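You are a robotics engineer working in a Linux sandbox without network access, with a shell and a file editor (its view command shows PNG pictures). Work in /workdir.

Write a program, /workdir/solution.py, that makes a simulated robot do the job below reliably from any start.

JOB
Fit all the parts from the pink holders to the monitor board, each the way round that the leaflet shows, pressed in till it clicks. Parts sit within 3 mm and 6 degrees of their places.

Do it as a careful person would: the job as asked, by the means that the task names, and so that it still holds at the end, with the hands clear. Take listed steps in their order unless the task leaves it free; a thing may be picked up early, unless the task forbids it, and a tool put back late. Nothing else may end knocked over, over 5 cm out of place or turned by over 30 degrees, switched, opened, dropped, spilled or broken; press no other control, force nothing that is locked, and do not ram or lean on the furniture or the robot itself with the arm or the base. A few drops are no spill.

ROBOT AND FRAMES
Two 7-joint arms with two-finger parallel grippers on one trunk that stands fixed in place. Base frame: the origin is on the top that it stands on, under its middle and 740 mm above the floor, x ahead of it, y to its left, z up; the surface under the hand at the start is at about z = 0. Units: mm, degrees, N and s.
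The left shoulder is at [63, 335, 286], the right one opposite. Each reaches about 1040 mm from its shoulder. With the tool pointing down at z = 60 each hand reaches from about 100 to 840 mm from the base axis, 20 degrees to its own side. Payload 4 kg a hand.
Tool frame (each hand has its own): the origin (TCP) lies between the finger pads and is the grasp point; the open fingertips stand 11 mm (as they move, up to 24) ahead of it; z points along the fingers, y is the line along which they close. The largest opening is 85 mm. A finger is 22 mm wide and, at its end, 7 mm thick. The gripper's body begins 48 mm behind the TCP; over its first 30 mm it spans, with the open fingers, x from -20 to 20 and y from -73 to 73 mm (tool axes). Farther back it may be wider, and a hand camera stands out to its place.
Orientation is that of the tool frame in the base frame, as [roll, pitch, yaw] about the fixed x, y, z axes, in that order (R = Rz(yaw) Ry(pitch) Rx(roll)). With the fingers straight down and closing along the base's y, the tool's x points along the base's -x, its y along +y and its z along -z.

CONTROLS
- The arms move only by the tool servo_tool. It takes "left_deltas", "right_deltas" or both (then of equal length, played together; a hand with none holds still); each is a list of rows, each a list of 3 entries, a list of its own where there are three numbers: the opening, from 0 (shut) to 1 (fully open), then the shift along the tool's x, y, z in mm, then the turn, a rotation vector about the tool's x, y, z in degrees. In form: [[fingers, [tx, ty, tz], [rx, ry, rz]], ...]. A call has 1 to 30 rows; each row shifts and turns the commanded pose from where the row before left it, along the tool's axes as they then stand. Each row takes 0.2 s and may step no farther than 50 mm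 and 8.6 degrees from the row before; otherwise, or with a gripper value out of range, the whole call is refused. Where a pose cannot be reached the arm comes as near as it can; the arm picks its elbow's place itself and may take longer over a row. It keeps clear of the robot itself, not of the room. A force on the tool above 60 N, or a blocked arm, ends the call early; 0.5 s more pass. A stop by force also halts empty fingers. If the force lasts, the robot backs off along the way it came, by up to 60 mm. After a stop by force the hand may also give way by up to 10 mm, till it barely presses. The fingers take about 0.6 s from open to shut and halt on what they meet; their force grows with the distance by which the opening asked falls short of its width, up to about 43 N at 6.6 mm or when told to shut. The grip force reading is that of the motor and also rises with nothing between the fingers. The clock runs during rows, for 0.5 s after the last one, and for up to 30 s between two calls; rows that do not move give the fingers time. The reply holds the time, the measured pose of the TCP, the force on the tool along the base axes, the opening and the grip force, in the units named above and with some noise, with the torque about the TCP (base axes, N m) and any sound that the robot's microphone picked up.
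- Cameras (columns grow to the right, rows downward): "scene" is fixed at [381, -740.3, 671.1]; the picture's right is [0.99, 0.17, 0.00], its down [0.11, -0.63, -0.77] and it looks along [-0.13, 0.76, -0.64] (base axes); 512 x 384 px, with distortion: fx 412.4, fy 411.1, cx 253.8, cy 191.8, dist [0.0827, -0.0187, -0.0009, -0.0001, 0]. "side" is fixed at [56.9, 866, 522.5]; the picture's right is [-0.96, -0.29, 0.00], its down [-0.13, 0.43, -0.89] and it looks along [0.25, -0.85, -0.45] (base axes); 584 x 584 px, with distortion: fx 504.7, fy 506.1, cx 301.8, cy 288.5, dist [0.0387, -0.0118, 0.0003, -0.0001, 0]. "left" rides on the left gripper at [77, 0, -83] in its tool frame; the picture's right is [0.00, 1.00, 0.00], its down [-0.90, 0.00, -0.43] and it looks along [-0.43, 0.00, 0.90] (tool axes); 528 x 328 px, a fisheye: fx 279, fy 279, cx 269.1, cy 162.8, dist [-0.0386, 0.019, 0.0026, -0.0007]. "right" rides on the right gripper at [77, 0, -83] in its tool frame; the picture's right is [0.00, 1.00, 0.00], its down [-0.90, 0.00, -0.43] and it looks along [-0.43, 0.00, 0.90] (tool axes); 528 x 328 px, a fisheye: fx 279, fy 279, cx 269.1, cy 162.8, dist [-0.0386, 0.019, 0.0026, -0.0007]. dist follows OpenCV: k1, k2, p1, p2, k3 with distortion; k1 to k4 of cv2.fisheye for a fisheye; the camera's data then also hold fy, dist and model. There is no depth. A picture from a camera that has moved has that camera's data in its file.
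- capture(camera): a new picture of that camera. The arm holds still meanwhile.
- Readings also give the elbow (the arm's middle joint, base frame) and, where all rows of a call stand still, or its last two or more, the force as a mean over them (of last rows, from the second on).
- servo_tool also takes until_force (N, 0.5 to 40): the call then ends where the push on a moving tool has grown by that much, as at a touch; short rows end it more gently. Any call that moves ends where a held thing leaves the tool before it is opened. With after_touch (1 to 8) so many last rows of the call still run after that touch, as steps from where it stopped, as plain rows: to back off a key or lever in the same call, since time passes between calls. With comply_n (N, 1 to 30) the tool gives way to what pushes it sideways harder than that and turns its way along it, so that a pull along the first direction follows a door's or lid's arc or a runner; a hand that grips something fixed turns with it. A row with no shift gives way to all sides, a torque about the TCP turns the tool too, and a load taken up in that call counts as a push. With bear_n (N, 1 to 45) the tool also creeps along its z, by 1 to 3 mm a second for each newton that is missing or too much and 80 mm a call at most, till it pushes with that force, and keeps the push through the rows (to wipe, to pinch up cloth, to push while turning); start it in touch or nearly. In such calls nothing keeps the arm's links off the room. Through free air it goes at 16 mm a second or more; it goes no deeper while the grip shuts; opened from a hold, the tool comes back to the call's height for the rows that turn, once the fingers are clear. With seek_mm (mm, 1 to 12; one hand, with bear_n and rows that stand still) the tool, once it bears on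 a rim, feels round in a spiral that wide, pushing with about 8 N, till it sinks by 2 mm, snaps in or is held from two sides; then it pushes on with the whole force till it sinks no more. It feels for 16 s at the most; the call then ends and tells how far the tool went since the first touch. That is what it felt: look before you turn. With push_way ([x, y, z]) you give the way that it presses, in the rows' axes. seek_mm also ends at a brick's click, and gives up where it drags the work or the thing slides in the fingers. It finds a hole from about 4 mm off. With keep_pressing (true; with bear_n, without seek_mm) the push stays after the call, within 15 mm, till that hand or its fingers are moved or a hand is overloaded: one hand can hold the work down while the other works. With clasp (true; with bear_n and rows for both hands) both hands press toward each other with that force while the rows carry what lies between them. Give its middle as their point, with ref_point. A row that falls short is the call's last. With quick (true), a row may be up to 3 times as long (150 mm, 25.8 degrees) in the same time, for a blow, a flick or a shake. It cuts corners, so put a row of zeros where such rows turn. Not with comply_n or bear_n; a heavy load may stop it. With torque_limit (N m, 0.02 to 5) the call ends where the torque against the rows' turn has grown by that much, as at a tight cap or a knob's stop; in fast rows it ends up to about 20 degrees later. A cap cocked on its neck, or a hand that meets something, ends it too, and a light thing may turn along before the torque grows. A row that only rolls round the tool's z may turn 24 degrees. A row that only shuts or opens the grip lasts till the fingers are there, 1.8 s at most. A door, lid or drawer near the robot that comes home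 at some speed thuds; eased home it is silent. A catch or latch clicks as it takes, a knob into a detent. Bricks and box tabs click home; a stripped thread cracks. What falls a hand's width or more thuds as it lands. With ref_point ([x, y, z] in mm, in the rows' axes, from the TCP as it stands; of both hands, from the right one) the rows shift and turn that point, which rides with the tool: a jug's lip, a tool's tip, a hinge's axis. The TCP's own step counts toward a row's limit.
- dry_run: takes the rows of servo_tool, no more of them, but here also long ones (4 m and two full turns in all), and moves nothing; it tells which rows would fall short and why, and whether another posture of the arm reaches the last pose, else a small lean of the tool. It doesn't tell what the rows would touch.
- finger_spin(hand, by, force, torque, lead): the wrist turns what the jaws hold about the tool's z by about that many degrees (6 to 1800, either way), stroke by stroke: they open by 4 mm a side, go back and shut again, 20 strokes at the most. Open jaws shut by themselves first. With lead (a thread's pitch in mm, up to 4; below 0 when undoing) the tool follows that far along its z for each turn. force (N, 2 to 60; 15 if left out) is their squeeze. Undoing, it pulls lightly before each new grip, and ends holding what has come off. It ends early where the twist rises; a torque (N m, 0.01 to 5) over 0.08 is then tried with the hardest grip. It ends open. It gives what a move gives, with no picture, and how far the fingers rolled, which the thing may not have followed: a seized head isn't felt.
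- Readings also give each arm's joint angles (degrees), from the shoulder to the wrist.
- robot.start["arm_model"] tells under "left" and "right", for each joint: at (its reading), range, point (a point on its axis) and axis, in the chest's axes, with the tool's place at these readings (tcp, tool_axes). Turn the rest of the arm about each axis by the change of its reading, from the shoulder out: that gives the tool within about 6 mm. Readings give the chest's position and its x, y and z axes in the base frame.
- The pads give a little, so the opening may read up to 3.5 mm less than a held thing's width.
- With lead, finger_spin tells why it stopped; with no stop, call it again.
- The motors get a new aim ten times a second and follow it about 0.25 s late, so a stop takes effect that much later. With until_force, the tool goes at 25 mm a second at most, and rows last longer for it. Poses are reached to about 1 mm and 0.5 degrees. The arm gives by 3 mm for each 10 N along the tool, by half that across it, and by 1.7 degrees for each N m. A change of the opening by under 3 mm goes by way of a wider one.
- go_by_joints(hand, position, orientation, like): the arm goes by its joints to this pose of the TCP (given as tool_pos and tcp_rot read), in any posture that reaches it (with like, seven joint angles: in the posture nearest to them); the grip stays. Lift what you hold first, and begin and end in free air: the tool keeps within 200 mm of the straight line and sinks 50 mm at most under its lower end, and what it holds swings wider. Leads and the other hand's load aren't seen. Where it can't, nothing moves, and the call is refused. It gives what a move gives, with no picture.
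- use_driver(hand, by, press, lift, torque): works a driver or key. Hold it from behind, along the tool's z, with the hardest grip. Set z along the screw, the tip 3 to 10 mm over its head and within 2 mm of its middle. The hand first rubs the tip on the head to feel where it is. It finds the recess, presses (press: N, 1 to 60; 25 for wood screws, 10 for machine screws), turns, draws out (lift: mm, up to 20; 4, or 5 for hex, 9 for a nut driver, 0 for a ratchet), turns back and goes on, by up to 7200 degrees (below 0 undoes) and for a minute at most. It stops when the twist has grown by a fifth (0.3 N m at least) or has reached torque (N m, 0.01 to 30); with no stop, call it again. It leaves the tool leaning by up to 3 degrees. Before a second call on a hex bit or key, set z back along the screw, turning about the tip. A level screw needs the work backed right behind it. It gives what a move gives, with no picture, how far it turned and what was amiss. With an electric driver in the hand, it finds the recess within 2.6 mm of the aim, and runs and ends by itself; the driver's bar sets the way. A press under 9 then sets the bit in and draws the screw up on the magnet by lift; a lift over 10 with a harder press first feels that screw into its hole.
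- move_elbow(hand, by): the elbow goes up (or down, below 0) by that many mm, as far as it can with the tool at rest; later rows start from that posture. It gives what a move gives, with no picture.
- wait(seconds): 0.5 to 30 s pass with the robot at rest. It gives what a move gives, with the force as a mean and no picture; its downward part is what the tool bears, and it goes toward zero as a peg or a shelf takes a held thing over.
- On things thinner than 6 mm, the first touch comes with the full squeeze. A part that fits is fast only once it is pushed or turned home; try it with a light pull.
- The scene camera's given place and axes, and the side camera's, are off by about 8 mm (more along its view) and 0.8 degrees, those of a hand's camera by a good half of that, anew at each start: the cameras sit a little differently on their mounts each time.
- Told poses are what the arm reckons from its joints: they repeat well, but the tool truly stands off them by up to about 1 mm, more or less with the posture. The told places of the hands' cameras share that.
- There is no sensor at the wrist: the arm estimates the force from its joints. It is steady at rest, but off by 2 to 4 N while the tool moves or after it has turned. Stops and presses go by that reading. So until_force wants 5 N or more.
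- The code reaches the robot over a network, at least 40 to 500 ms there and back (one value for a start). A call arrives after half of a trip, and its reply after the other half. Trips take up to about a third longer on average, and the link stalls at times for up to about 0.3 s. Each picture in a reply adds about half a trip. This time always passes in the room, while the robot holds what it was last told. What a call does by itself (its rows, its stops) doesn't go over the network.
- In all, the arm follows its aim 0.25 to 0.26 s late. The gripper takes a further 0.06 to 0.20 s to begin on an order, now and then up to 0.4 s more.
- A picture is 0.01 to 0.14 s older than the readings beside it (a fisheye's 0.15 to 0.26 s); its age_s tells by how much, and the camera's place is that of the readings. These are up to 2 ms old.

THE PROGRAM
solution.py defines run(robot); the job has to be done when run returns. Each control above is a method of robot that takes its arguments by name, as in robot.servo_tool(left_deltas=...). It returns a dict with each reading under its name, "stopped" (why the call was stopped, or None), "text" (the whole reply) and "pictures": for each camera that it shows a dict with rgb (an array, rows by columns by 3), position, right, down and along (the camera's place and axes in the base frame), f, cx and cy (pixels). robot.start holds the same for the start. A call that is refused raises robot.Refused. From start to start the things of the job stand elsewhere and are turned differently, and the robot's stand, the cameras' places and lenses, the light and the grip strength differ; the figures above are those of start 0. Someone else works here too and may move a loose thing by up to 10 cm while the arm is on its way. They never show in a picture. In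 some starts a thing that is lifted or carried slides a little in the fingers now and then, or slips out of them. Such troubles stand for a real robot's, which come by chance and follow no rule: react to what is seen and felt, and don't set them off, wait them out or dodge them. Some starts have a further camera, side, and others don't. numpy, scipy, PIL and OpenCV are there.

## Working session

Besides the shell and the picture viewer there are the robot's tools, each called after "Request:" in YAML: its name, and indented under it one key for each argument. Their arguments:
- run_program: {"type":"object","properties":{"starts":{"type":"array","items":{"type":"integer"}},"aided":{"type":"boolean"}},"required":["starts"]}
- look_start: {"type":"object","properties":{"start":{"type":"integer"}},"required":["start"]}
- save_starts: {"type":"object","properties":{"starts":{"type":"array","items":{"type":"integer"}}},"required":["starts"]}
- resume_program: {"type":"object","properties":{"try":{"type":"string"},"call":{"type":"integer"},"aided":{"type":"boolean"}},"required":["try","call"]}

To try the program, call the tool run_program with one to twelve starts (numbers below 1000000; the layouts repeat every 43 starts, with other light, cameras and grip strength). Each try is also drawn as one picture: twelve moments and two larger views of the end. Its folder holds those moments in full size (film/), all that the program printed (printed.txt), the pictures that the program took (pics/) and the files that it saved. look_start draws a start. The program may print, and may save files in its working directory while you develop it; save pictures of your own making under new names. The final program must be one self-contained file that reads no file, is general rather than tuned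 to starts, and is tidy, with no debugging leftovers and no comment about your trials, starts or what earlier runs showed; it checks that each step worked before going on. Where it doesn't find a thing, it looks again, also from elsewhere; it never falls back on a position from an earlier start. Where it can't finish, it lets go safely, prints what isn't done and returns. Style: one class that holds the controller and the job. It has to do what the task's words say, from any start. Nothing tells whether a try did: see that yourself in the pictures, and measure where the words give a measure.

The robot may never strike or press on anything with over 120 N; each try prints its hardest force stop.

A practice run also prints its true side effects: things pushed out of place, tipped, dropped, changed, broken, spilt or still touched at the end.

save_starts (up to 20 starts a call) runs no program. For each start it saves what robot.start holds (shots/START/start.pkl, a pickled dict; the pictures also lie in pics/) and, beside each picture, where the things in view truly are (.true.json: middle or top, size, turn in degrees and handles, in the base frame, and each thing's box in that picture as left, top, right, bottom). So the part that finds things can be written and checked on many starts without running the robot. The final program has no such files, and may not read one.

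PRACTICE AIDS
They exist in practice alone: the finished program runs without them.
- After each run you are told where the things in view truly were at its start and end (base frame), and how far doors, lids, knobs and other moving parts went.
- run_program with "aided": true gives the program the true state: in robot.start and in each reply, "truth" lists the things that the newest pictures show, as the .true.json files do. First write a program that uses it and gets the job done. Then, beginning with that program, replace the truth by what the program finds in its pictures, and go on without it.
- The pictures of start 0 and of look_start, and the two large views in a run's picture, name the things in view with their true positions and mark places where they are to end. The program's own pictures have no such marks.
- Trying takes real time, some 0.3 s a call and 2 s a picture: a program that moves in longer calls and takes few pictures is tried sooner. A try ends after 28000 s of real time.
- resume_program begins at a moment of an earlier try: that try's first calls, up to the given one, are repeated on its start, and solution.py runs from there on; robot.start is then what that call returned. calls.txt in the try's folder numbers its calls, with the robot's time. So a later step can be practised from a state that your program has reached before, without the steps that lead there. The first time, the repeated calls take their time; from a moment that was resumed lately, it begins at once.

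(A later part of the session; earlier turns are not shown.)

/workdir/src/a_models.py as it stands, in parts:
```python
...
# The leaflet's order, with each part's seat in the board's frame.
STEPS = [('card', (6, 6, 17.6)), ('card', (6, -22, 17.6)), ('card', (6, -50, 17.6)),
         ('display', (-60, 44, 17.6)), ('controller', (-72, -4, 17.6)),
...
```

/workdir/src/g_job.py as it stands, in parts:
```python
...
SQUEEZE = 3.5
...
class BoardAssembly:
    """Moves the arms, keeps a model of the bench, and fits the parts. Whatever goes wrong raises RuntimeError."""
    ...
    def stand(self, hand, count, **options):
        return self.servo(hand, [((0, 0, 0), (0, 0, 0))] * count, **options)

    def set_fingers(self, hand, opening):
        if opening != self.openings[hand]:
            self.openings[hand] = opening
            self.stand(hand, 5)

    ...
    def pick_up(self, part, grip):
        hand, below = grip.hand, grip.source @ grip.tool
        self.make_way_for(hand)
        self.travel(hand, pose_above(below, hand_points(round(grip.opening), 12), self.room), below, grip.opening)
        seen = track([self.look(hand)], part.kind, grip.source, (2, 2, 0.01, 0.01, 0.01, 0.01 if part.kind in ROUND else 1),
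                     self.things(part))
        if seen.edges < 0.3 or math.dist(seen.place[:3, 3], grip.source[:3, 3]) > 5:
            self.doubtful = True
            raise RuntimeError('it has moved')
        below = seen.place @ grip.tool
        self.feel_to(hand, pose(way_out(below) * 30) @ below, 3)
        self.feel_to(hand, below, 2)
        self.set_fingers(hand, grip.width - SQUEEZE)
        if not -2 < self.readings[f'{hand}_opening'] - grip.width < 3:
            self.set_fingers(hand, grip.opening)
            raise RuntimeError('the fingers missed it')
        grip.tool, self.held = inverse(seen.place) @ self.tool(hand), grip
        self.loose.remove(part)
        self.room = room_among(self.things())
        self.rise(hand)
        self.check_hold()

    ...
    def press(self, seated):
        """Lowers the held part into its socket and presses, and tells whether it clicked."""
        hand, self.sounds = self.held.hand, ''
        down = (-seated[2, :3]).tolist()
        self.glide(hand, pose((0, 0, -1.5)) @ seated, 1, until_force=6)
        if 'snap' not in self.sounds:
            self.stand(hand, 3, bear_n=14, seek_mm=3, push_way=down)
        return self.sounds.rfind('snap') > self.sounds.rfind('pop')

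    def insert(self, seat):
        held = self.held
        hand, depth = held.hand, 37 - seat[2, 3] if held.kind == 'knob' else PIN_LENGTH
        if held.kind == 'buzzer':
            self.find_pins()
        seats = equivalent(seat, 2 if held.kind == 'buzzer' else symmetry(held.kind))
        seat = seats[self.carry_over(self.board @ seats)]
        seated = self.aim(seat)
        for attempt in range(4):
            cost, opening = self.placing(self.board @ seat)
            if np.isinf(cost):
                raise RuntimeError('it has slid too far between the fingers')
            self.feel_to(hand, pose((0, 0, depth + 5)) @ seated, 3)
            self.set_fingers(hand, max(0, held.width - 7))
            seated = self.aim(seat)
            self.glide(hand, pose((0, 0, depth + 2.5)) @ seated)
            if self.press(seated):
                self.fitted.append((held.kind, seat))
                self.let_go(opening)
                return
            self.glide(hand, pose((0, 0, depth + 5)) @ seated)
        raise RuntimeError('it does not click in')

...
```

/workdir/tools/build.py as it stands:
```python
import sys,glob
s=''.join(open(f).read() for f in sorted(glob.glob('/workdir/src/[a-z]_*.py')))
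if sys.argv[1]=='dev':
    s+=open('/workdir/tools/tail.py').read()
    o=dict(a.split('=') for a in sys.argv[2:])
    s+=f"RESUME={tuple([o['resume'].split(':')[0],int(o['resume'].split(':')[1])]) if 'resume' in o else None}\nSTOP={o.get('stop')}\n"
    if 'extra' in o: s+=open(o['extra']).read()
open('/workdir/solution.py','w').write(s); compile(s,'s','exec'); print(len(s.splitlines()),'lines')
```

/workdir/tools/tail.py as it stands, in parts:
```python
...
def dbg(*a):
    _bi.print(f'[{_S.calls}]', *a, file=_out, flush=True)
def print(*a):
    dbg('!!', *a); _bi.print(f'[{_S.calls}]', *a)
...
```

```bash
cd /workdir && grep -v " go_by" runs/015_start30/out.txt | cut -c1-230 | sed -n 1,140p; ls runs/015_start30; cat tools/dev.py | head -60
```

```text
[0] ===== 0 card real 1 s
[3]     servo l  t 6.8 [473.0, 613.7, 301.9] F [-0.4, 0.9, -0.2] op 85.1 0.0 [-0.39, 0.85, -0.42]   
[49]    calibrate [ 0.3 -1.3 -3.1] [-0.3 -0.2  0. ] board [354.5  54.5] n 9 1.8s
[64]    calibrate [-1.1  0.7 -5.5] [-0.1  0.4  0.2] board [355.5  54.8] n 9 2.0s
[64]    refit_board [355.6  54.5  -0.2] [-0.1, 0.38, 0.09] 0.5s
[64]    fit_part display q 0.84 e 0.68 [285.7 396.7   9.4] yaw -179.1 tilt 0 | err [-0.3 -0.3 -0.6] yaw -179.0 tilt 0 0.6s
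[64]    spot_part display q 0.84 e 0.68 [285.7 396.7   9.4] yaw -179.1 tilt 0 | err [-0.3 -0.3 -0.6] yaw -179.0 tilt 0 1.8s
[64]    fit_part controller q 1.03 e 0.61 [465.6 409.    8.8] yaw -102.2 tilt 0 | err [ 0.6 -0.  -0.2] yaw -102.0 tilt 0 0.4s
[64]    spot_part controller q 1.03 e 0.61 [465.6 409.    8.8] yaw -102.2 tilt 0 | err [ 0.6 -0.  -0.2] yaw -102.0 tilt 0 1.6s
[64]    fit_part card q 0.98 e 0.78 [ 432.8 -218.1   25.7] yaw 85.8 tilt 2 | err [-0.2 -0.1 -0.3] yaw 86.0 tilt 0 0.6s
[64]    spot_part card q 0.98 e 0.78 [ 432.8 -218.1   25.7] yaw 85.8 tilt 2 | err [-0.2 -0.1 -0.3] yaw 86.0 tilt 0 2.7s
[64]    fit_part card q 0.28 e 0.19 [430.4 488.1  18.2] yaw 173.9 tilt 0 | err [ 98.4 174.1  -7.8] yaw -88.0 tilt 0 0.2s
[64]    fit_part card q 0.84 e 0.67 [ 370.5 -213.8   25.3] yaw -93.8 tilt 0 | err [-0.5  0.2 -0.7] yaw -94.0 tilt 0 0.7s
[64]    spot_part card q 0.84 e 0.67 [ 370.5 -213.8   25.3] yaw -93.8 tilt 0 | err [-0.5  0.2 -0.7] yaw -94.0 tilt 0 2.9s
[64]    fit_part card q 0.28 e 0.19 [430.4 488.1  18.2] yaw 173.9 tilt 0 | err [ 98.4 174.1  -7.8] yaw -88.0 tilt 0 0.2s
[64]    fit_part card q 0.91 e 0.72 [332.3 312.7  25.3] yaw -89.3 tilt 0 | err [ 0.3 -1.3 -0.7] yaw -88.0 tilt 0 0.6s
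[64]    spot_part card q 0.91 e 0.72 [332.3 312.7  25.3] yaw -89.3 tilt 0 | err [ 0.3 -1.3 -0.7] yaw -88.0 tilt 0 2.8s
[64]    survey leaflet [520.   54.9] holders [array([363.8, 274.1]), array([ 345.8, -171.8])] parts 5 105.8s
[73]    fit_part card q 0.87 e 0.67 [ 433.  -218.    25.2] yaw 86.0 tilt 0 | err [ 0.  -0.  -0.8] yaw 86.0 tilt 0 0.6s
[73]    track card q 0.99 e 0.69 [ 371.2 -213.5   25.2] yaw -94.5 tilt 1 | err [ 0.2  0.5 -0.8] yaw -94.0 tilt 0 moved [-0.4  0.6 -0. ] [-0.5  0.4 -0.7] 0.1s
[73]    choose_grip direct True right cost 0.6 w 8 lean 0.0 tilts 0 0 open 22.0 tip [-0.  0. 25.] to [361.6  48.5  17.6] 0.2s
[76]     servo r  t 193.3 [180.0, -599.8, 320.1] F [-0.1, -0.8, 0.1] op 22.1 0.0 [-0.17, -0.94, 0.23]   
[79]    track card q 0.81 e 0.56 [ 431.9 -218.7   25.2] yaw 86.2 tilt 0 | err [-1.1 -0.7 -0.8] yaw 86.0 tilt 0 moved [-0.7  1.1  0. ] [-0.   0.   0.2] 0.0s
[80]     servo r {'until_force': 7} t 199.3 [431.6, -219.3, 86.0] F [0.6, 2.2, -0.2] op 22.1 0.0   
[81]     servo r {'until_force': 7} t 201.3 [432.1, -218.2, 56.7] F [-0.8, -0.8, -0.3] op 22.1 0.0   
[82]     servo r  t 203.1 [432.1, -218.2, 56.7] F [-0.9, -0.8, -0.1] op 8.0 18.6 [-0.9, -0.78, -0.12]   
[83]     servo r  t 205.7 [431.6, -218.1, 117.2] F [-0.5, -0.8, 0.2] op 8.0 18.8 [-0.16, -0.99, 0.31]   
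[86]    track card q 0.66 e 0.58 [361.7  47.9  85.5] yaw -90.0 tilt 0 | err [ 0.7 -0.1  0.5] yaw -90.0 tilt 0 moved [ 0.4 -0.1  0.4] [-0.2  0.6  0.1] 0.1s
[86]    refit_board [354.7  55.    0.6] [-0.23, -0.29, 0.11] 0.1s
[87]     servo r {'until_force': 7} t 217.2 [360.7, 49.1, 79.6] F [-0.4, 1.0, -0.4] op 8.0 19.1   
[88]     servo r  t 218.8 [360.6, 49.1, 79.5] F [-0.1, 0.7, -0.5] op 8.0 18.5 [-0.18, 0.86, -0.45]   
[90]    track card q 0.60 e 0.58 [361.1  48.9  48.8] yaw -90.2 tilt 0 | err [ 0.1 -0.1 -0.2] yaw -90.0 tilt 0 moved [0.1 0.3 0.4] [-0.1 -0.3 -0.2] 0.1s
[90]    refit_board [355.1  54.9   0.7] [-0.29, -0.25, 0.16] 0.1s
[91]     servo r  t 221.2 [360.4, 49.4, 77.1] F [-0.2, 0.4, -0.8] op 8.0 19.3 [-0.14, 0.46, -0.81]   
[91]    seated [360.7  49.3  67.3] off [-0.3  0.1  9.8] [-0.4  0.   0.1]
[92]     servo r {'until_force': 6} t 223.4 [361.0, 49.9, 74.5] F [-0.9, 1.1, 0.9] op 8.0 18.9  row 8 (right hand): the force on the tool changed by as much as was asked; the  
[93]     servo r {'bear_n': 14, 'seek_mm': 3, 'push_way': [0.01, -0.01, 1.0]} t 226.1 [361.1, 51.2, 66.5] F [0.9, 2.7, 0.4] op 8.0 19.3 [-0.95, 1.91, 6.51] [0.1, 1.4, -7.9] HEARD snap row 3 (right hand): it sank and bears again, o
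[93]    press True off [ 0.4  1.9 -0.8] 3.8s
[94]     servo r  t 227.8 [361.1, 51.2, 66.5] F [0.5, 2.2, -0.4] op 22.1 0.1 [0.62, 2.33, -0.17]   
[95]     servo r  t 229.5 [361.4, 50.7, 91.5] F [-1.2, 2.5, -1.4] op 22.1 0.2 [-1.2, 2.57, -1.68]   
[95] ===== 1 card real 151 s
[96]     servo r  t 232.3 [361.2, 51.2, 91.2] F [-0.8, 2.4, -0.7] op 85.1 0.0 [-0.88, 2.28, -0.76]   
[105]    fit_part card q 0.91 e 0.69 [ 370.3 -214.1   25.3] yaw -94.2 tilt 0 | err [ 0.3 -0.1 -0.7] yaw -94.0 tilt 0 0.6s
[105]    choose_grip direct True right cost 1.1 w 8 lean 0.0 tilts 0 0 open 22.0 tip [-0.  0. 31.] to [333.1  48.9  17.6] 0.3s
[106]     servo r  t 245.0 [263.2, -177.8, 111.1] F [1.3, 0.7, 0.2] op 22.1 0.1 [1.23, 0.66, 0.22]   
[109]    track card q 0.84 e 0.59 [ 370.5 -213.9   25.3] yaw -94.3 tilt 0 | err [ 0.5  0.1 -0.7] yaw -94.0 tilt 0 moved [-0.2  0.1  0. ] [-0.   0.  -0.1] 0.1s
[110]     servo r {'until_force': 7} t 249.9 [370.2, -213.9, 91.7] F [0.5, -0.1, -0.1] op 22.1 0.0   
[111]     servo r {'until_force': 7} t 251.8 [370.8, -214.0, 63.1] F [1.5, 0.5, 1.8] op 22.1 0.1   
[112]     servo r  t 254.0 [370.4, -214.1, 62.9] F [1.0, 0.2, 1.3] op 8.0 19.4 [1.14, 0.25, 1.34]   
[113]     servo r  t 256.3 [370.2, -213.9, 122.6] F [2.2, 1.5, -1.4] op 8.0 19.0 [2.06, 1.48, -1.17]   
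[116]    track card q 0.71 e 0.61 [333.   48.6  85.4] yaw -90.0 tilt 0 | err [ 0.  -0.4 -0.6] yaw -90.0 tilt 1 moved [0.3 0.  0.3] [-0.2 -0.3 -0.1] 0.1s
[116]    refit_board [354.7  55.    0.8] [0.02, -0.16, 0.17] 0.1s
[117]     servo r {'until_force': 7} t 263.2 [332.1, 48.6, 86.2] F [-1.1, -0.4, -0.8] op 8.0 19.2   
[118]     servo r  t 264.7 [332.1, 48.7, 86.4] F [-1.1, -0.2, -1.0] op 8.0 18.8 [-1.04, -0.36, -0.99]   
[120]    track card q 0.57 e 0.52 [332.7  49.6  49.2] yaw -90.0 tilt 0 | err [0.7 0.6 0.2] yaw -90.0 tilt 0 moved [-0.7  0.3  0.1] [ 0.   0.3 -0.3] 0.1s
[120]    refit_board [355.   55.3   0.3] [-0.27, -0.25, 0.12] 0.1s
[121]     servo r  t 267.2 [333.1, 48.7, 82.5] F [-0.6, -0.5, -0.9] op 8.0 19.5 [-0.62, -0.77, -0.64]   
[121]    seated [332.6  48.7  73.5] off [0.5 0.  9. ] [-0.1  0.3 -0.1]
[122]     servo r {'until_force': 6} t 269.0 [333.3, 48.6, 80.6] F [-0.3, -0.1, 0.9] op 8.0 18.8  row 6 (right hand): the force on the tool changed by as much as was asked; the  
[123]     servo r {'bear_n': 14, 'seek_mm': 3, 'push_way': [0.01, -0.0, 1.0]} t 272.6 [334.0, 50.3, 72.5] F [0.2, -0.5, 1.9] op 8.0 18.8 [-0.8, -0.48, 6.99] [0.5, 1.4, -7.9] HEARD snap row 3 (right hand): it sank and bears again, 
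[123]    press True off [ 1.4  1.6 -1. ] 5.0s
[124]     servo r  t 274.5 [334.0, 50.3, 72.5] F [0.1, -0.3, 1.0] op 22.1 0.0 [0.08, -0.45, 1.12]   
[125]     servo r  t 276.1 [334.3, 49.9, 91.6] F [0.9, 0.4, 0.1] op 22.1 0.1 [1.1, 0.33, 0.25]   
[125] ===== 2 card real 187 s
[126]     servo r  t 278.8 [334.2, 49.9, 91.3] F [1.2, 0.7, 0.2] op 85.1 0.1 [1.17, 0.68, 0.35]   
[135]    fit_part card q 1.01 e 0.73 [331.3 313.4  25.3] yaw -88.1 tilt 0 | err [-0.7 -0.6 -0.7] yaw -88.0 tilt 0 0.7s
[135]    choose_grip direct True left cost 1.3 w 8 lean 0.0 tilts 0 0 open 22.0 tip [-0.  0. 31.] to [305.   49.2  17.6] 0.4s
[138]     servo l  t 297.1 [180.1, 600.1, 319.9] F [-2.2, -1.5, -0.3] op 22.4 0.0 [-2.35, -1.55, -0.41]   
[141]    track card q 0.96 e 0.71 [332.2 313.2  25.3] yaw -88.9 tilt 0 | err [ 0.2 -0.8 -0.7] yaw -88.0 tilt 0 moved [ 0.2  0.8 -0. ] [ 0.   0.  -0.9] 0.1s
[142]     servo l {'until_force': 7} t 302.6 [332.3, 313.0, 93.0] F [-0.1, 0.4, -1.1] op 22.4 0.1   
[143]     servo l {'until_force': 7} t 304.7 [331.7, 313.5, 61.4] F [0.3, -0.2, 1.1] op 22.4 0.0   
[144]     servo l  t 306.5 [331.8, 313.4, 61.4] F [1.2, 0.2, 1.0] op 8.0 10.3 [0.92, 0.08, 1.1]   
[145]     servo l  t 308.8 [331.9, 313.2, 121.9] F [0.9, -0.2, 0.5] op 8.0 10.2 [0.91, -0.25, 0.45]   
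[148]    track card q 0.70 e 0.61 [305.3  48.7  85.4] yaw -90.4 tilt 0 | err [ 0.3 -0.3 -0.6] yaw -90.0 tilt 0 moved [0.2 0.2 0.3] [ 0.1 -0.3 -0.4] 0.1s
[148]    refit_board [355.6  55.   -0. ] [-0.08, 0.24, 0.05] 0.1s
[149]     servo l {'until_force': 7} t 316.1 [305.2, 49.8, 83.4] F [1.0, -0.3, 0.7] op 8.0 10.5   
[150]     servo l  t 322.5 [305.2, 49.7, 83.6] F [0.9, 0.2, 0.6] op 8.0 9.6 [1.0, -0.06, 0.42]   
[152]    track card q 0.69 e 0.65 [305.6  49.5  48. ] yaw -89.5 tilt 1 | err [ 0.6 -0.5 -0. ] yaw -90.0 tilt 0 moved [-0.2 -0.2  0.2] [-0.2 -0.4  0.4] 0.1s
[152]    refit_board [355.2  55.1  -0.1] [-0.27, 0.25, 0.02] 0.1s
[153]     servo l  t 325.0 [304.7, 49.0, 81.0] F [-0.6, -0.7, 0.3] op 8.0 9.8 [-0.19, -0.48, 0.08]   
[153]    seated [304.9  48.9  71.6] off [-0.2  0.1  9.4] [ 0.2  0.1 -0. ]
[154]     servo l {'until_force': 6} t 326.7 [305.4, 48.2, 79.2] F [0.0, 0.7, 1.1] op 8.0 10.2  row 6 (left hand): the force on the tool changed by as much as was asked; the c 
[155]     servo l {'bear_n': 14, 'seek_mm': 3, 'push_way': [-0.01, 0.0, 1.0]} t 342.5 [305.0, 50.5, 41.5] F [1.8, -0.9, -1.3] op 7.0 7.8 [0.97, 0.5, 8.29] [-0.2, 2.2, -37.4] HEARD snap row 3 (left hand): it sank and bears again, o
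[155]    press True off [  0.1   1.6 -30.1] 23.0s
[156]     servo l  t 344.4 [305.1, 50.5, 42.6] F [0.3, -0.1, 0.1] op 21.8 0.1 [0.72, -0.38, -0.3]   
[157]     servo l  t 346.5 [306.1, 50.8, 91.5] F [1.7, 0.2, -0.9] op 21.8 0.1 [1.68, 0.2, -0.87]   
[157] ===== 3 display real 250 s
[158]     servo l  t 349.4 [306.0, 51.0, 91.3] F [1.7, 0.0, -0.7] op 85.1 0.0 [1.75, -0.05, -0.58]   
[167]    fit_part display q 1.31 e 0.76 [286.4 396.4   9.3] yaw -179.1 tilt 0 | err [ 0.4 -0.6 -0.7] yaw -179.0 tilt 0 0.6s
[167]    choose_grip direct True left cost 1.3 w 36 lean -7.5 tilts 7 8 open 50.0 tip [0.7 0.  3.8] to [399.2 115.2  17.6] 0.2s
[168]     servo l  t 365.0 [309.4, 285.6, 94.7] F [3.4, 0.8, 0.1] op 49.9 0.1 [3.38, 0.67, 0.1]   
[171]    track display q 1.32 e 0.73 [286.1 396.6   9.3] yaw -179.1 tilt 0 | err [ 0.1 -0.4 -0.7] yaw -179.0 tilt 0 moved [ 0.4 -0.2  0. ] [ 0.   0.  -0.1] 0.1s
[172]     servo l {'until_force': 7} t 377.4 [287.5, 397.2, 57.4] F [-1.0, 0.5, 0.1] op 49.9 0.1   
[173]     servo l {'until_force': 7} t 379.6 [288.7, 396.1, 26.6] F [1.4, -0.3, -0.6] op 49.9 0.0   
[174]     servo l  t 381.6 [288.7, 396.1, 26.7] F [1.3, -0.5, -0.8] op 35.8 9.3 [1.41, -0.54, -0.67]   
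[175]     servo l  t 384.1 [289.2, 395.9, 93.8] F [-0.2, 0.6, -1.5] op 35.8 9.3 [-0.1, 0.31, -1.04]   
[178]    track display q 1.15 e 0.64 [400.3 114.5  76.6] yaw -90.0 tilt 1 | err [ 0.3 -0.5  0.6] yaw -90.0 tilt 1 moved [0.4 1.2 0.5] [ 0.5 -0.4 -0.1] 0.2s
[178]    refit_board [355.7  54.5  -1.1] [0.46, 0.24, 0.06] 0.1s
[179]     servo l {'until_force': 7} t 394.6 [398.6, 118.0, 55.7] F [-0.1, 0.6, 1.6] op 35.8 9.1   
[180]     servo l  t 396.3 [398.6, 118.0, 55.7] F [-0.2, 0.4, 1.2] op 35.8 18.3 [-0.17, 0.37, 1.22]   
[182]    track display q 1.11 e 0.62 [399.  115.2  39.3] yaw -89.9 tilt 1 | err [-0.   0.2  0.3] yaw -90.0 tilt 0 moved [-0.1 -0.1  0.5] [ 0.6  0.5 -0. ] 0.2s
[182]    refit_board [355.5  54.1  -0.7] [0.57, -0.05, 0.09] 0.1s
[183]     servo l  t 398.9 [399.2, 116.4, 52.2] F [-0.5, -0.8, 1.6] op 35.8 18.3 [-0.59, -0.67, 1.92]   
[183]    seated [399.  117.1  43. ] off [ 0.2 -0.7  9.2] [ 0.3 -0.2 -0.1]
[184]     servo l {'until_force': 6} t 400.6 [399.4, 117.3, 50.9] F [0.7, -0.1, 0.6] op 35.8 18.0  row 6 (left hand): the force on the tool changed by as much as was asked; the c 
[185]     servo l {'bear_n': 14, 'seek_mm': 3, 'push_way': [0.13, 0.02, 0.99]} t 406.1 [399.4, 118.3, 44.5] F [0.2, -0.3, -0.8] op 35.8 17.7 [-0.88, 1.33, 7.55] [-0.2, 0.7, -5.9] HEARD snap row 3 (left hand): it sank and bears aga
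[185]    press True off [0.4 1.2 1.5] 6.8s
[186]     servo l  t 407.9 [399.4, 118.3, 44.5] F [-0.1, -0.5, -0.8] op 49.9 0.1 [-0.18, -0.5, -0.66]   
[187]     servo l  t 410.0 [400.4, 118.3, 90.7] F [0.1, 0.1, -1.6] op 49.9 0.1 [0.09, 0.15, -1.6]   
[187] ===== 4 controller real 294 s
[188]     servo l  t 412.7 [400.3, 118.3, 90.5] F [0.4, 0.3, -1.5] op 84.8 0.0 [0.53, 0.49, -1.53]   
[197]    fit_part controller q 1.27 e 0.66 [465.7 409.2   8.8] yaw -102.0 tilt 0 | err [ 0.7  0.2 -0.2] yaw -102.0 tilt 0 0.3s
[197]    choose_grip direct True left cost 1.4 w 28 lean 0.0 tilts 0 0 open 42.0 tip [0.  0.  5.1] to [351.4 126.   17.6] 0.3s
[198]     servo l  t 424.8 [472.0, 428.0, 94.9] F [0.3, -0.8, 0.4] op 41.9 0.0 [0.24, -0.67, 0.36]   
[201]    track controller q 1.19 e 0.61 [465.8 408.6   8.8] yaw -101.6 tilt 0 | err [ 0.8 -0.4 -0.2] yaw -102.0 tilt 0 moved [0.5 0.2 0. ] [-0.  -0.   0.4] 0.1s
[202]     servo l {'until_force': 7} t 429.3 [465.2, 408.8, 59.5] F [1.2, -0.5, -0.1] op 41.9 0.0   
[203]     servo l {'until_force': 7} t 431.4 [466.6, 408.8, 28.4] F [-1.3, -1.0, -0.9] op 41.9 0.0   
[204]     servo l  t 433.4 [466.3, 408.8, 28.4] F [-1.6, 0.2, -1.0] op 28.2 9.3 [-1.41, -0.01, -1.02]   
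[205]     servo l  t 435.9 [466.4, 408.4, 95.7] F [-0.9, -0.9, -1.2] op 28.2 9.1 [-1.06, -0.84, -1.23]   
[208]    track controller q 0.97 e 0.47 [352.5 125.8  75.4] yaw -90.5 tilt 1 | err [ 0.5 -0.2 -0.6] yaw -90.0 tilt 0 moved [0.2 1.  0. ] [-0.5 -0.8 -0.6] 0.1s
[208]    refit_board [355.6  54.5  -0.2] [0.05, 0.56, -0.09] 0.1s
[209]     servo l {'until_force': 7} t 443.4 [350.7, 127.0, 58.2] F [0.7, 0.5, -0.6] op 28.2 9.5   
[210]     servo l  t 445.2 [350.7, 127.0, 58.2] F [1.1, 0.6, -0.7] op 28.2 22.9 [0.93, 0.43, -0.54]   
[212]    track controller q 0.99 e 0.49 [351.6 127.   38.8] yaw -90.2 tilt 1 | err [ 0.6  0.  -0.2] yaw -90.0 tilt 1 moved [-0.3  0.1  0.1] [-0.1 -0.8 -0.3] 0.2s
[212]    refit_board [355.5  54.8   0.7] [-0.1, -0.17, 0.03] 0.1s
[213]     servo l  t 447.7 [350.7, 125.6, 56.1] F [0.1, -0.2, -0.5] op 28.2 22.6 [0.19, -0.14, -0.5]   
[213]    seated [350.7 126.5  46.3] off [ 0.  -0.9  9.8] [-0.2  0.1 -0.3]
[214]     servo l {'until_force': 6} t 450.0 [350.6, 126.2, 52.1] F [-0.4, -0.4, 1.0] op 28.2 22.6  row 8 (left hand): the force on the tool changed by as much as was asked; the c 
[215]     servo l {'bear_n': 14, 'seek_mm': 3, 'push_way': [-0.03, -0.02, 1.0]} t 453.7 [350.6, 126.6, 46.4] F [0.9, 0.3, 0.5] op 28.2 23.0 [-1.32, 0.23, 8.05] [0.2, 0.3, -5.2] HEARD snap row 3 (left hand): it sank and bears again
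[215]    press True off [-0.1  0.1  0.1] 5.9s
[216]     servo l  t 455.5 [350.6, 126.6, 46.4] F [0.6, -0.5, 0.1] op 35.5 0.0 [0.57, -0.36, 0.19]   
[217]     servo l  t 457.6 [350.0, 126.4, 91.1] F [-0.6, -1.1, -0.6] op 35.8 0.0 [-0.65, -1.14, -0.5]   
[218] !! All parts are fitted.
[218] real 329 s
calls.txt
film
film.png
log.pkl
out.txt
pics
printed.txt
solution.py
import sys,glob,pickle,time; sys.path.insert(0,'/workdir/tools')
exec(''.join(open(f).read() for f in sorted(glob.glob('/workdir/src/[a-f]_*.py'))))
np.set_printoptions(precision=2,suppress=True,linewidth=170)
CALS=pickle.load(open('/workdir/tools/cals.pkl','rb'))
KIND={'cell sensing card':'card','display module':'display','purple controller module':'controller','silver knob':'knob','round black buzzer':'buzzer','red clock module':'clock','blue relay':'relay','red blade fuse':'red fuse','yellow blade fuse':'yellow fuse','orange terminal plug':'orange plug','green terminal plug':'green plug'}
def toolpose(l,h):
    T=np.eye(4); T[:3,:3]=Rotation.from_euler('xyz',l[h+'_tcp_rot'],degrees=True).as_matrix(); T[:3,3]=l[h+'_tool_pos']; return T
def mkview(pic,l,cal,h=None,tc=None):
    T=np.eye(4); u,_,vt=np.linalg.svd(np.array([pic['right'],pic['down'],pic['along']]).T); T[:3,:3]=u@vt; T[:3,3]=pic['position']
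    if h is None: h=min(SIDES,key=lambda h:np.linalg.norm(apply(toolpose(l,h),CAMERA)-T[:3,3]))
    t=table_colour(pic['rgb'])
    if t is None: t=tc
    gain=np.float32(np.array(MATERIALS['table'][0])/t); rgb=np.minimum(pic['rgb']*gain,255*gain.min())
    return SimpleNamespace(pose=T@pose(cal[:3],np.degrees(cal[3:])),rgb=rgb,smooth=np.sqrt(cv2.GaussianBlur(rgb,(0,0),0.5)+8),focal=np.array([pic['f'],pic['fy']]),centre=np.array([pic['cx'],pic['cy']]),dist=pic['dist'],fingers=(body(finger_solids(l[h+'_opening'])),toolpose(l,h)),table=t,hand=h)
def overlay(view,shape,place,size=320,half=None,text='',things=(),gain=1.0):
    eye=view.pose[:3,3]; X=apply(place,shape.centre); half=half or np.linalg.norm(shape.size)/2+4
    z=unit(X-eye); x=unit(np.cross(view.pose[:3,1],z)); y=np.cross(z,x); g=(np.arange(size)+.5)/size*2*half-half
    P=X+g[None,:,None]*x+g[:,None,None]*y
    im=np.clip(sample(view.rgb,project(view,P),cv2.INTER_CUBIC)*gain,0,255).astype(np.uint8)
    le=apply(inverse(place),eye); pts,_=outline(shape,le,half/22); W=apply(place,pts); d=np.linalg.norm(W-eye,axis=1); r=unit(W-eye)
    ok=(cast(shape,le,r@place[:3,:3])[0]>d-.08)&(first_met(view,r,things)[0]>d-2)
    Q=eye+r*(np.linalg.norm(X-eye)/(r@z))[:,None]-X
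    for q in Q[ok]:
        u,v=int((q@x+half)/2/half*size),int((q@y+half)/2/half*size)
        if 0<=u<size-1 and 0<=v<size-1: im[v:v+2,u:u+2]=(255,0,255)
    cv2.putText(im,text,(3,13),0,.42,(255,255,0),1)
    return im
def sheet(ims,cols,f='/workdir/view/m.png'):
    ims=list(ims)
    while len(ims)%cols: ims.append(ims[0]*0)
    cv2.imwrite(f,np.vstack([np.hstack(ims[i:i+cols]) for i in range(0,len(ims),cols)])[:,:,::-1])
def cases(runs):
    for r in runs:
        s=int(r.split('start')[1]); L=pickle.load(open(f'/workdir/runs/{r}/log.pkl','rb'))
        E=[e for e in L if e[0].startswith('close')]
        for i in range(0,len(E),3):
            t=E[i][2]['target']
            if t['name'] not in KIND: continue
            h='left' if t['centre'][1]>30 else 'right'
            now=[u for e in E[i:i+3] for u in e[2]['truth'] if u['name']==t['name'] and np.linalg.norm(np.array(u['centre'])-t['centre'])<20]
            if not now: continue
            yield s,KIND[t['name']],now[0],[mkview(e[1],e[2],CALS[s,h],h) for e in E[i:i+3]],fixtures(L[-1][2])
def describe(kind,T):
    return apply(T,model(kind).centre),math.degrees(math.atan2(T[1,0],T[0,0])),math.degrees(math.acos(np.clip(T[2,2],-1,1)))

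def fixtures(T):
    out={}
    B=[t for t in T if t['name']=='monitor main board'][0]
    for t in T:
        k={'monitor main board':'board','pink parts holder':'wide holder' if t['centre'][1]>B['centre'][1] else 'short holder'}.get(t['name'])
        if k and k not in out: out[k]=yawed(t['yaw'],np.array(t['centre'])*[1,1,0])
    return [(model(k),p) for k,p in out.items()]
def floors_at(things,c,r):
    g=np.dstack(np.meshgrid(*[np.arange(-r,r+1,2.)]*2)).reshape(-1,2); g=g[np.hypot(*g.T)<=r]+c[:2]
    H=np.zeros(len(g))
    for sh,p in things:
        H=np.maximum(H,100-cast(sh,apply(inverse(p),np.c_[g,np.full(len(g),100)]),np.tile(-p[2,:3],(len(g),1)))[0])
    return sorted(set(H.round(1)))
```

```bash
cd /workdir && sed -n 140,160p runs/015_start30/calls.txt | cut -c1-200; mkdir -p x; cat > x/grip.py <<'E'
def _run(self):
    hand='left'
    self.readings=self.robot.start
    for o in (0.6, 0, 4.1, 0, 5.5, 2, 6.5,  1.0, 6, 3, 0.0, 4.5, 1.4):
        self.openings[hand]=o
        self.stand(hand,5); dbg('asked',o)
        self.stand(hand,5)
    self.openings[hand]=0
    self.stand(hand,1); dbg('single row')
BoardAssembly.run=_run
E
python3 - <<'E'
import pickle
L,E=pickle.load(open('/workdir/runs/015_start30/log.pkl','rb'))
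print([e[0] for e in E])
E
```

```text
140 301.4 s wait
141 301.5 s capture
142 302.6 s servo_tool
143 304.7 s servo_tool
144 306.5 s servo_tool
145 308.8 s servo_tool
146 312.5 s go_by_joints
147 313.5 s wait
148 313.6 s capture
149 316.1 s servo_tool
150 322.5 s servo_tool
151 323.6 s wait
152 323.6 s capture
153 325.0 s servo_tool
154 326.7 s servo_tool
155 342.5 s servo_tool
156 344.4 s servo_tool
157 346.5 s servo_tool
158 349.4 s servo_tool
159 352.9 s go_by_joints
160 354.0 s wait
[0, 73, 83, 84, 88, 95, 105, 113, 114, 118, 125, 135, 145, 146, 150, 157, 167, 175, 176, 180, 187, 197, 205, 206, 210, 218]
```

```bash
cd /workdir && python3 tools/build.py dev resume=015_start30:150 extra=x/grip.py; python3 - <<'E'
import pickle
L,E=pickle.load(open('/workdir/runs/015_start30/log.pkl','rb'))
for i in (88,118,144,150,180): print(L[i][0],L[i][1]['left_deltas' if 'left_deltas' in L[i][1] else 'right_deltas'][0],{k:v for k,v in L[i][2].items() if k not in ('truth','pictures')})
E
```

```text
1768 lines
servo_tool [np.float64(0.007058823529411761), [0.0, 0.0, 0.0], [0.0, 0.0, 0.0]] {'stopped': None, 't': 218.8, 'left_tool_pos': [180.2, 600.1, 320.0], 'left_tcp_rot': [-180.0, 0.0, 89.9], 'left_ft_force': [-2.3, 0.5, -1.3], 'left_mean force': [-2.42, 0.5, -1.21], 'left_torque': [-0.2, -0.46, -0.14], 'left_opening': 85.1, 'left_grasp_force': 0.0, 'left_joint angles': [6.7, -7.6, 66.3, 107.0, 7.2, 76.2, -32.1], 'left_elbow': [11.3, 345.2, 704.2], 'right_tool_pos': [360.6, 49.1, 79.5], 'right_tcp_rot': [179.7, 0.4, 89.7], 'right_ft_force': [-0.1, 0.7, -0.5], 'right_mean force': [-0.18, 0.86, -0.45], 'right_torque': [-0.07, -0.04, -0.1], 'right_opening': 8.0, 'right_grasp_force': 18.5, 'right_joint angles': [43.8, 39.8, -12.4, 96.3, 11.8, 45.3, 27.9], 'right_elbow': [257.0, -148.1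, 610.1], "right joints allow a turn about the tool's z of": [260.0, -190.0], 'chest position': [0.1, 0.0, 285.8], 'chest axes': [[1.0, 0.0, 0.0], [0.0, 1.0, 0.0], [0.0, 0.0, 1.0]]}
servo_tool [np.float64(0.007058823529411761), [0.0, 0.0, 0.0], [0.0, 0.0, 0.0]] {'stopped': None, 't': 264.7, 'left_tool_pos': [180.2, 600.1, 320.0], 'left_tcp_rot': [-180.0, 0.0, 89.9], 'left_ft_force': [-2.7, -0.4, -1.3], 'left_mean force': [-2.49, -0.3, -1.19], 'left_torque': [-0.14, -0.57, -0.02], 'left_opening': 85.1, 'left_grasp_force': 0.1, 'left_joint angles': [6.7, -7.6, 66.3, 107.0, 7.2, 76.2, -32.1], 'left_elbow': [11.3, 345.2, 704.2], 'right_tool_pos': [332.1, 48.7, 86.4], 'right_tcp_rot': [179.7, -0.1, 90.3], 'right_ft_force': [-1.1, -0.2, -1.0], 'right_mean force': [-1.04, -0.36, -0.99], 'right_torque': [0.07, -0.15, 0.09], 'right_opening': 8.0, 'right_grasp_force': 18.8, 'right_joint angles': [45.8, 37.3, -12.8, 100.0, 11.4, 43.7, 26.0], 'right_elbow': [241.1, -152.0, 620.9], "right joints allow a turn about the tool's z of": [270.0, -190.0], 'chest position': [0.1, 0.0, 285.8], 'chest axes': [[1.0, 0.0, 0.0], [0.0, 1.0, 0.0], [0.0, 0.0, 1.0]]}
servo_tool [np.float64(0.04823529411764706), [0.0, 0.0, 0.0], [0.0, 0.0, 0.0]] {'stopped': None, 't': 306.5, 'left_tool_pos': [331.8, 313.4, 61.4], 'left_tcp_rot': [-179.8, 0.1, 91.1], 'left_ft_force': [1.2, 0.2, 1.0], 'left_mean force': [0.92, 0.08, 1.1], 'left_torque': [-0.07, 0.02, 0.02], 'left_opening': 8.0, 'left_grasp_force': 10.3, 'left_joint angles': [26.5, 26.2, 30.4, 138.0, -35.0, 23.1, -56.9], 'left_elbow': [232.1, 251.9, 662.0], 'right_tool_pos': [179.4, -599.7, 320.2], 'right_tcp_rot': [-179.9, -0.1, -89.9], 'right_ft_force': [0.8, 2.0, -0.4], 'right_mean force': [0.83, 2.0, -0.13], 'right_torque': [-0.24, 0.18, -0.03], 'right_opening':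 85.1, 'right_grasp_force': 0.2, 'right_joint angles': [6.4, -7.9, 65.8, 107.0, 7.4, 76.2, -32.3], 'right_elbow': [8.9, -345.0, 703.0], "left joints allow a turn about the tool's z of": [350.0, -160.0], 'chest position': [0.1, 0.0, 285.8], 'chest axes': [[1.0, 0.0, 0.0], [0.0, 1.0, 0.0], [0.0, 0.0, 1.0]]}
servo_tool [np.float64(0.007058823529411761), [0.0, 0.0, 0.0], [0.0, 0.0, 0.0]] {'stopped': None, 't': 322.5, 'left_tool_pos': [305.2, 49.7, 83.6], 'left_tcp_rot': [-179.8, 0.1, 90.5], 'left_ft_force': [0.9, 0.2, 0.6], 'left_mean force': [1.0, -0.06, 0.42], 'left_torque': [-0.1, 0.06, -0.06], 'left_opening': 8.0, 'left_grasp_force': 9.6, 'left_joint angles': [60.0, 28.7, 15.6, 118.8, -13.6, 34.3, -125.4], 'left_elbow': [166.8, 157.2, 654.1], 'right_tool_pos': [179.4, -599.7, 320.2], 'right_tcp_rot': [-179.9, -0.1, -89.9], 'right_ft_force': [1.4, 2.0, -0.1], 'right_mean force': [1.3, 1.67, -0.32], 'right_torque': [-0.24, 0.21, 0.03], 'right_opening': 85.1, 'right_grasp_force': 0.0, 'right_joint angles': [6.4, -7.9, 65.8, 107.0, 7.4, 76.2, -32.3], 'right_elbow': [8.9, -345.0, 703.0], "left joints allow a turn about the tool's z of": [360.0, -100.0], 'chest position': [0.1, 0.0, 285.8], 'chest axes': [[1.0, 0.0, 0.0], [0.0, 1.0, 0.0], [0.0, 0.0, 1.0]]}
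servo_tool [np.float64(0.3364705882352941), [0.0, 0.0, 0.0], [0.0, 0.0, 0.0]] {'stopped': None, 't': 396.3, 'left_tool_pos': [398.6, 118.0, 55.7], 'left_tcp_rot': [-179.5, 7.1, 90.3], 'left_ft_force': [-0.2, 0.4, 1.2], 'left_mean force': [-0.17, 0.37, 1.22], 'left_torque': [-0.02, -0.05, -0.07], 'left_opening': 35.8, 'left_grasp_force': 18.3, 'left_joint angles': [27.4, 33.2, 0.8, 117.8, -15.5, 27.1, -103.3], 'left_elbow': [267.2, 229.0, 638.0], 'right_tool_pos': [179.4, -599.7, 320.2], 'right_tcp_rot': [-179.9, -0.1, -89.9], 'right_ft_force': [0.5, 0.1, -1.0], 'right_mean force': [0.44, 0.16, -0.79], 'right_torque': [-0.06, 0.15, -0.02], 'right_opening': 85.1, 'right_grasp_force': 0.1, 'right_joint angles': [6.3, -7.9, 65.8, 107.0, 7.4, 76.2, -32.3], 'right_elbow': [8.9, -345.0, 703.0], "left joints allow a turn about the tool's z of": [360.0, -120.0], 'chest position': [0.1, 0.0, 285.8], 'chest axes': [[1.0, 0.0, 0.0], [0.0, 1.0, 0.0], [0.0, 0.0, 1.0]]}
```

Request:
resume_program:
  try: "015_start30"
  call: 150

```text
start 30: the program ran to its end; ended at 375 s after 27 calls; force stops 0; side effects: monitor sense is still touched; picture: runs/016_start30/film.png
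truly, at the start (base frame, mm): cell sensing card middle [332.0, 314.0, 26.0], turned -88.0 degrees; cell sensing card middle [433.0, -218.0, 26.0], turned 86.0 degrees; cell sensing card middle [371.0, -214.0, 26.0], turned -94.0 degrees; purple controller module middle [465.0, 409.0, 9.0], turned -102.0 degrees; display module middle [286.0, 397.0, 10.0], turned -179.0 degrees; red clock module middle [269.0, -327.0, 8.0], turned 170.0 degrees; round black buzzer middle [181.0, 138.0, 11.0], turned -76.0 degrees; silver knob middle [172.0, -40.0, 9.0], turned -91.0 degrees; blue relay middle [470.0, 36.0, 17.0], turned 131.0 degrees; blue relay middle [196.0, 90.0, 17.0], turned 139.0 degrees; red blade fuse middle [174.0, 323.0, 2.0], turned 99.0 degrees; yellow blade fuse middle [291.0, -236.0, 7.0], turned 101.0 degrees; green terminal plug middle [177.0, 8.0, 12.0], turned -110.0 degrees; orange terminal plug middle [468.0, 145.0, 12.0], turned -3.0 degrees; monitor main board middle [355.0, 55.0, 19.0], turned -90.0 degrees; door lever middle [772.0, 712.0, 281.0], turned to -0.0 degrees (shut 0.0, open 40.0)
truly, at the end (base frame, mm): cell sensing card middle [305.0, 50.0, 49.0], turned -90.0 degrees; cell sensing card middle [361.0, 51.0, 36.0], turned -90.0 degrees; cell sensing card middle [333.0, 51.0, 36.0], turned -90.0 degrees; purple controller module middle [465.0, 409.0, 9.0], turned -102.0 degrees; display module middle [286.0, 397.0, 10.0], turned -179.0 degrees; red clock module middle [269.0, -327.0, 8.0], turned 170.0 degrees; round black buzzer middle [181.0, 138.0, 11.0], turned -76.0 degrees; silver knob middle [172.0, -40.0, 9.0], turned -91.0 degrees; blue relay middle [470.0, 36.0, 17.0], turned 131.0 degrees; blue relay middle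 [196.0, 90.0, 17.0], turned 139.0 degrees; red blade fuse middle [174.0, 323.0, 2.0], turned 99.0 degrees; yellow blade fuse middle [290.0, -236.0, 7.0], turned 100.0 degrees; green terminal plug middle [177.0, 8.0, 12.0], turned -110.0 degrees; orange terminal plug middle [468.0, 145.0, 12.0], turned -3.0 degrees; monitor main board middle [355.0, 55.0, 19.0], turned -90.0 degrees; pink parts holder middle [345.0, -172.0, 8.0], turned -94.0 degrees
truly, parts that move: door lever turns from 0 (shut) to 40 (open) degrees: -0 at the start, -0 to -0 on the way, -0 at the end
```

```bash
cd /workdir && cut -c1-130 runs/016_start30/out.txt
```

```text
[151]     servo l  t 324.8 [305.5, 49.8, 83.6] F [0.6, -0.1, 0.7] op 8.0 10.4 [0.77, 0.0, 0.57]   
[151] asked 0.6
[152]     servo l  t 326.4 [305.5, 49.8, 83.6] F [0.6, 0.0, 0.6] op 8.0 10.0 [0.53, -0.15, 0.68]   
[153]     servo l  t 332.8 [305.5, 49.8, 83.6] F [0.4, 0.1, 0.5] op 8.0 10.2 [0.46, 0.0, 0.63]   
[153] asked 0
[154]     servo l  t 334.4 [305.5, 49.8, 83.6] F [0.6, 0.0, 0.6] op 8.0 10.4 [0.51, -0.01, 0.68]   
[155]     servo l  t 335.9 [305.5, 49.8, 83.6] F [0.6, -0.1, 0.5] op 8.0 10.4 [0.64, -0.07, 0.49]   
[155] asked 4.1
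[156]     servo l  t 337.5 [305.5, 49.8, 83.6] F [0.5, -0.2, 0.3] op 8.0 10.2 [0.72, -0.09, 0.31]   
[157]     servo l  t 343.9 [305.5, 49.8, 83.6] F [0.6, -0.5, 0.4] op 8.0 10.2 [0.61, -0.15, 0.3]   
[157] asked 0
[158]     servo l  t 345.4 [305.5, 49.8, 83.6] F [0.6, -0.6, 0.3] op 8.0 10.1 [0.62, -0.44, 0.37]   
[159]     servo l  t 347.0 [305.5, 49.8, 83.6] F [0.7, -0.6, 0.5] op 8.0 10.3 [0.62, -0.6, 0.47]   
[159] asked 5.5
[160]     servo l  t 348.6 [305.5, 49.8, 83.6] F [0.9, -0.8, 0.5] op 8.0 10.3 [0.77, -0.71, 0.53]   
[161]     servo l  t 350.1 [305.5, 49.5, 83.6] F [1.0, -0.1, -0.3] op 8.0 13.3 [0.87, -0.34, 0.08]   
[161] asked 2
[162]     servo l  t 351.7 [305.5, 49.6, 83.5] F [0.7, -0.2, -0.3] op 8.0 13.8 [0.75, -0.26, -0.32]   
[163]     servo l  t 353.3 [305.5, 49.6, 83.5] F [0.7, -0.4, -0.5] op 8.0 3.3 [0.72, -0.38, -0.5]   
[163] asked 6.5
[164]     servo l  t 354.9 [305.5, 49.6, 83.5] F [0.7, -0.3, -0.4] op 8.0 2.9 [0.74, -0.39, -0.52]   
[165]     servo l  t 356.6 [305.5, 49.6, 83.4] F [0.4, -0.6, -0.5] op 8.0 23.7 [0.6, -0.4, -0.5]   
[165] asked 1.0
[166]     servo l  t 358.2 [305.5, 49.6, 83.4] F [0.5, -0.5, -0.6] op 8.0 23.7 [0.5, -0.53, -0.51]   
[167]     servo l  t 359.8 [305.5, 49.6, 83.4] F [0.6, -0.6, -0.4] op 8.0 4.4 [0.55, -0.53, -0.58]   
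[167] asked 6
[168]     servo l  t 361.4 [305.5, 49.6, 83.4] F [0.6, -0.6, -0.5] op 8.0 4.1 [0.55, -0.57, -0.48]   
[169]     servo l  t 363.1 [305.5, 49.6, 83.3] F [0.7, -0.8, -0.4] op 8.0 13.6 [0.59, -0.73, -0.43]   
[169] asked 3
[170]     servo l  t 364.7 [305.5, 49.7, 83.3] F [0.8, -0.6, -0.3] op 8.0 13.5 [0.7, -0.7, -0.4]   
[171]     servo l  t 366.2 [305.5, 49.7, 83.2] F [0.9, -0.5, -0.4] op 8.0 23.8 [0.88, -0.51, -0.43]   
[171] asked 0.0
[172]     servo l  t 367.8 [305.5, 49.7, 83.2] F [0.8, -0.6, -0.5] op 8.0 23.9 [0.81, -0.53, -0.51]   
[173]     servo l  t 369.4 [305.5, 49.7, 83.2] F [0.7, -0.5, -0.7] op 8.0 10.4 [0.72, -0.58, -0.67]   
[173] asked 4.5
[174]     servo l  t 371.0 [305.5, 49.7, 83.2] F [0.6, -0.5, -0.5] op 8.0 10.1 [0.74, -0.5, -0.55]   
[175]     servo l  t 372.7 [305.5, 49.8, 84.1] F [0.9, -0.9, 0.1] op 8.0 23.8 [0.85, -0.77, -0.13]   
[175] asked 1.4
[176]     servo l  t 374.3 [305.5, 49.7, 84.1] F [0.8, -1.0, 0.2] op 8.0 23.7 [0.94, -0.95, 0.16]   
[177]     servo l  t 375.1 [305.5, 49.7, 84.1] F [1.0, -0.9, -0.1] op 8.0 24.0 [0.88, -0.94, 0.16]   
[177] single row
[177] real 202 s
```

```bash
cd /workdir
python3 - <<'E'
import re
p='/workdir/src/a_models.py'; s=open(p).read()
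s=s.replace("[('card', (6, 6, 17.6)), ('card', (6, -22, 17.6)), ('card', (6, -50, 17.6)),","[('card', (4.3, 6, 17.6)), ('card', (4.3, -22, 17.6)), ('card', (4.3, -50, 17.6)),")
open(p,'w').write(s)
p='/workdir/src/g_job.py'; s=open(p).read()
s=s.replace("self.set_fingers(hand, grip.width - SQUEEZE)","self.set_fingers(hand, max(grip.width - SQUEEZE, 4.6) if grip.width > 6 else 0)")
s=s.replace("self.set_fingers(hand, max(0, held.width - 7))","self.set_fingers(hand, max(0, held.width - 10))")
s=s.replace("bear_n=14","bear_n=12")
open(p,'w').write(s)
E
python3 tools/build.py dev
```

```text
1758 lines
```

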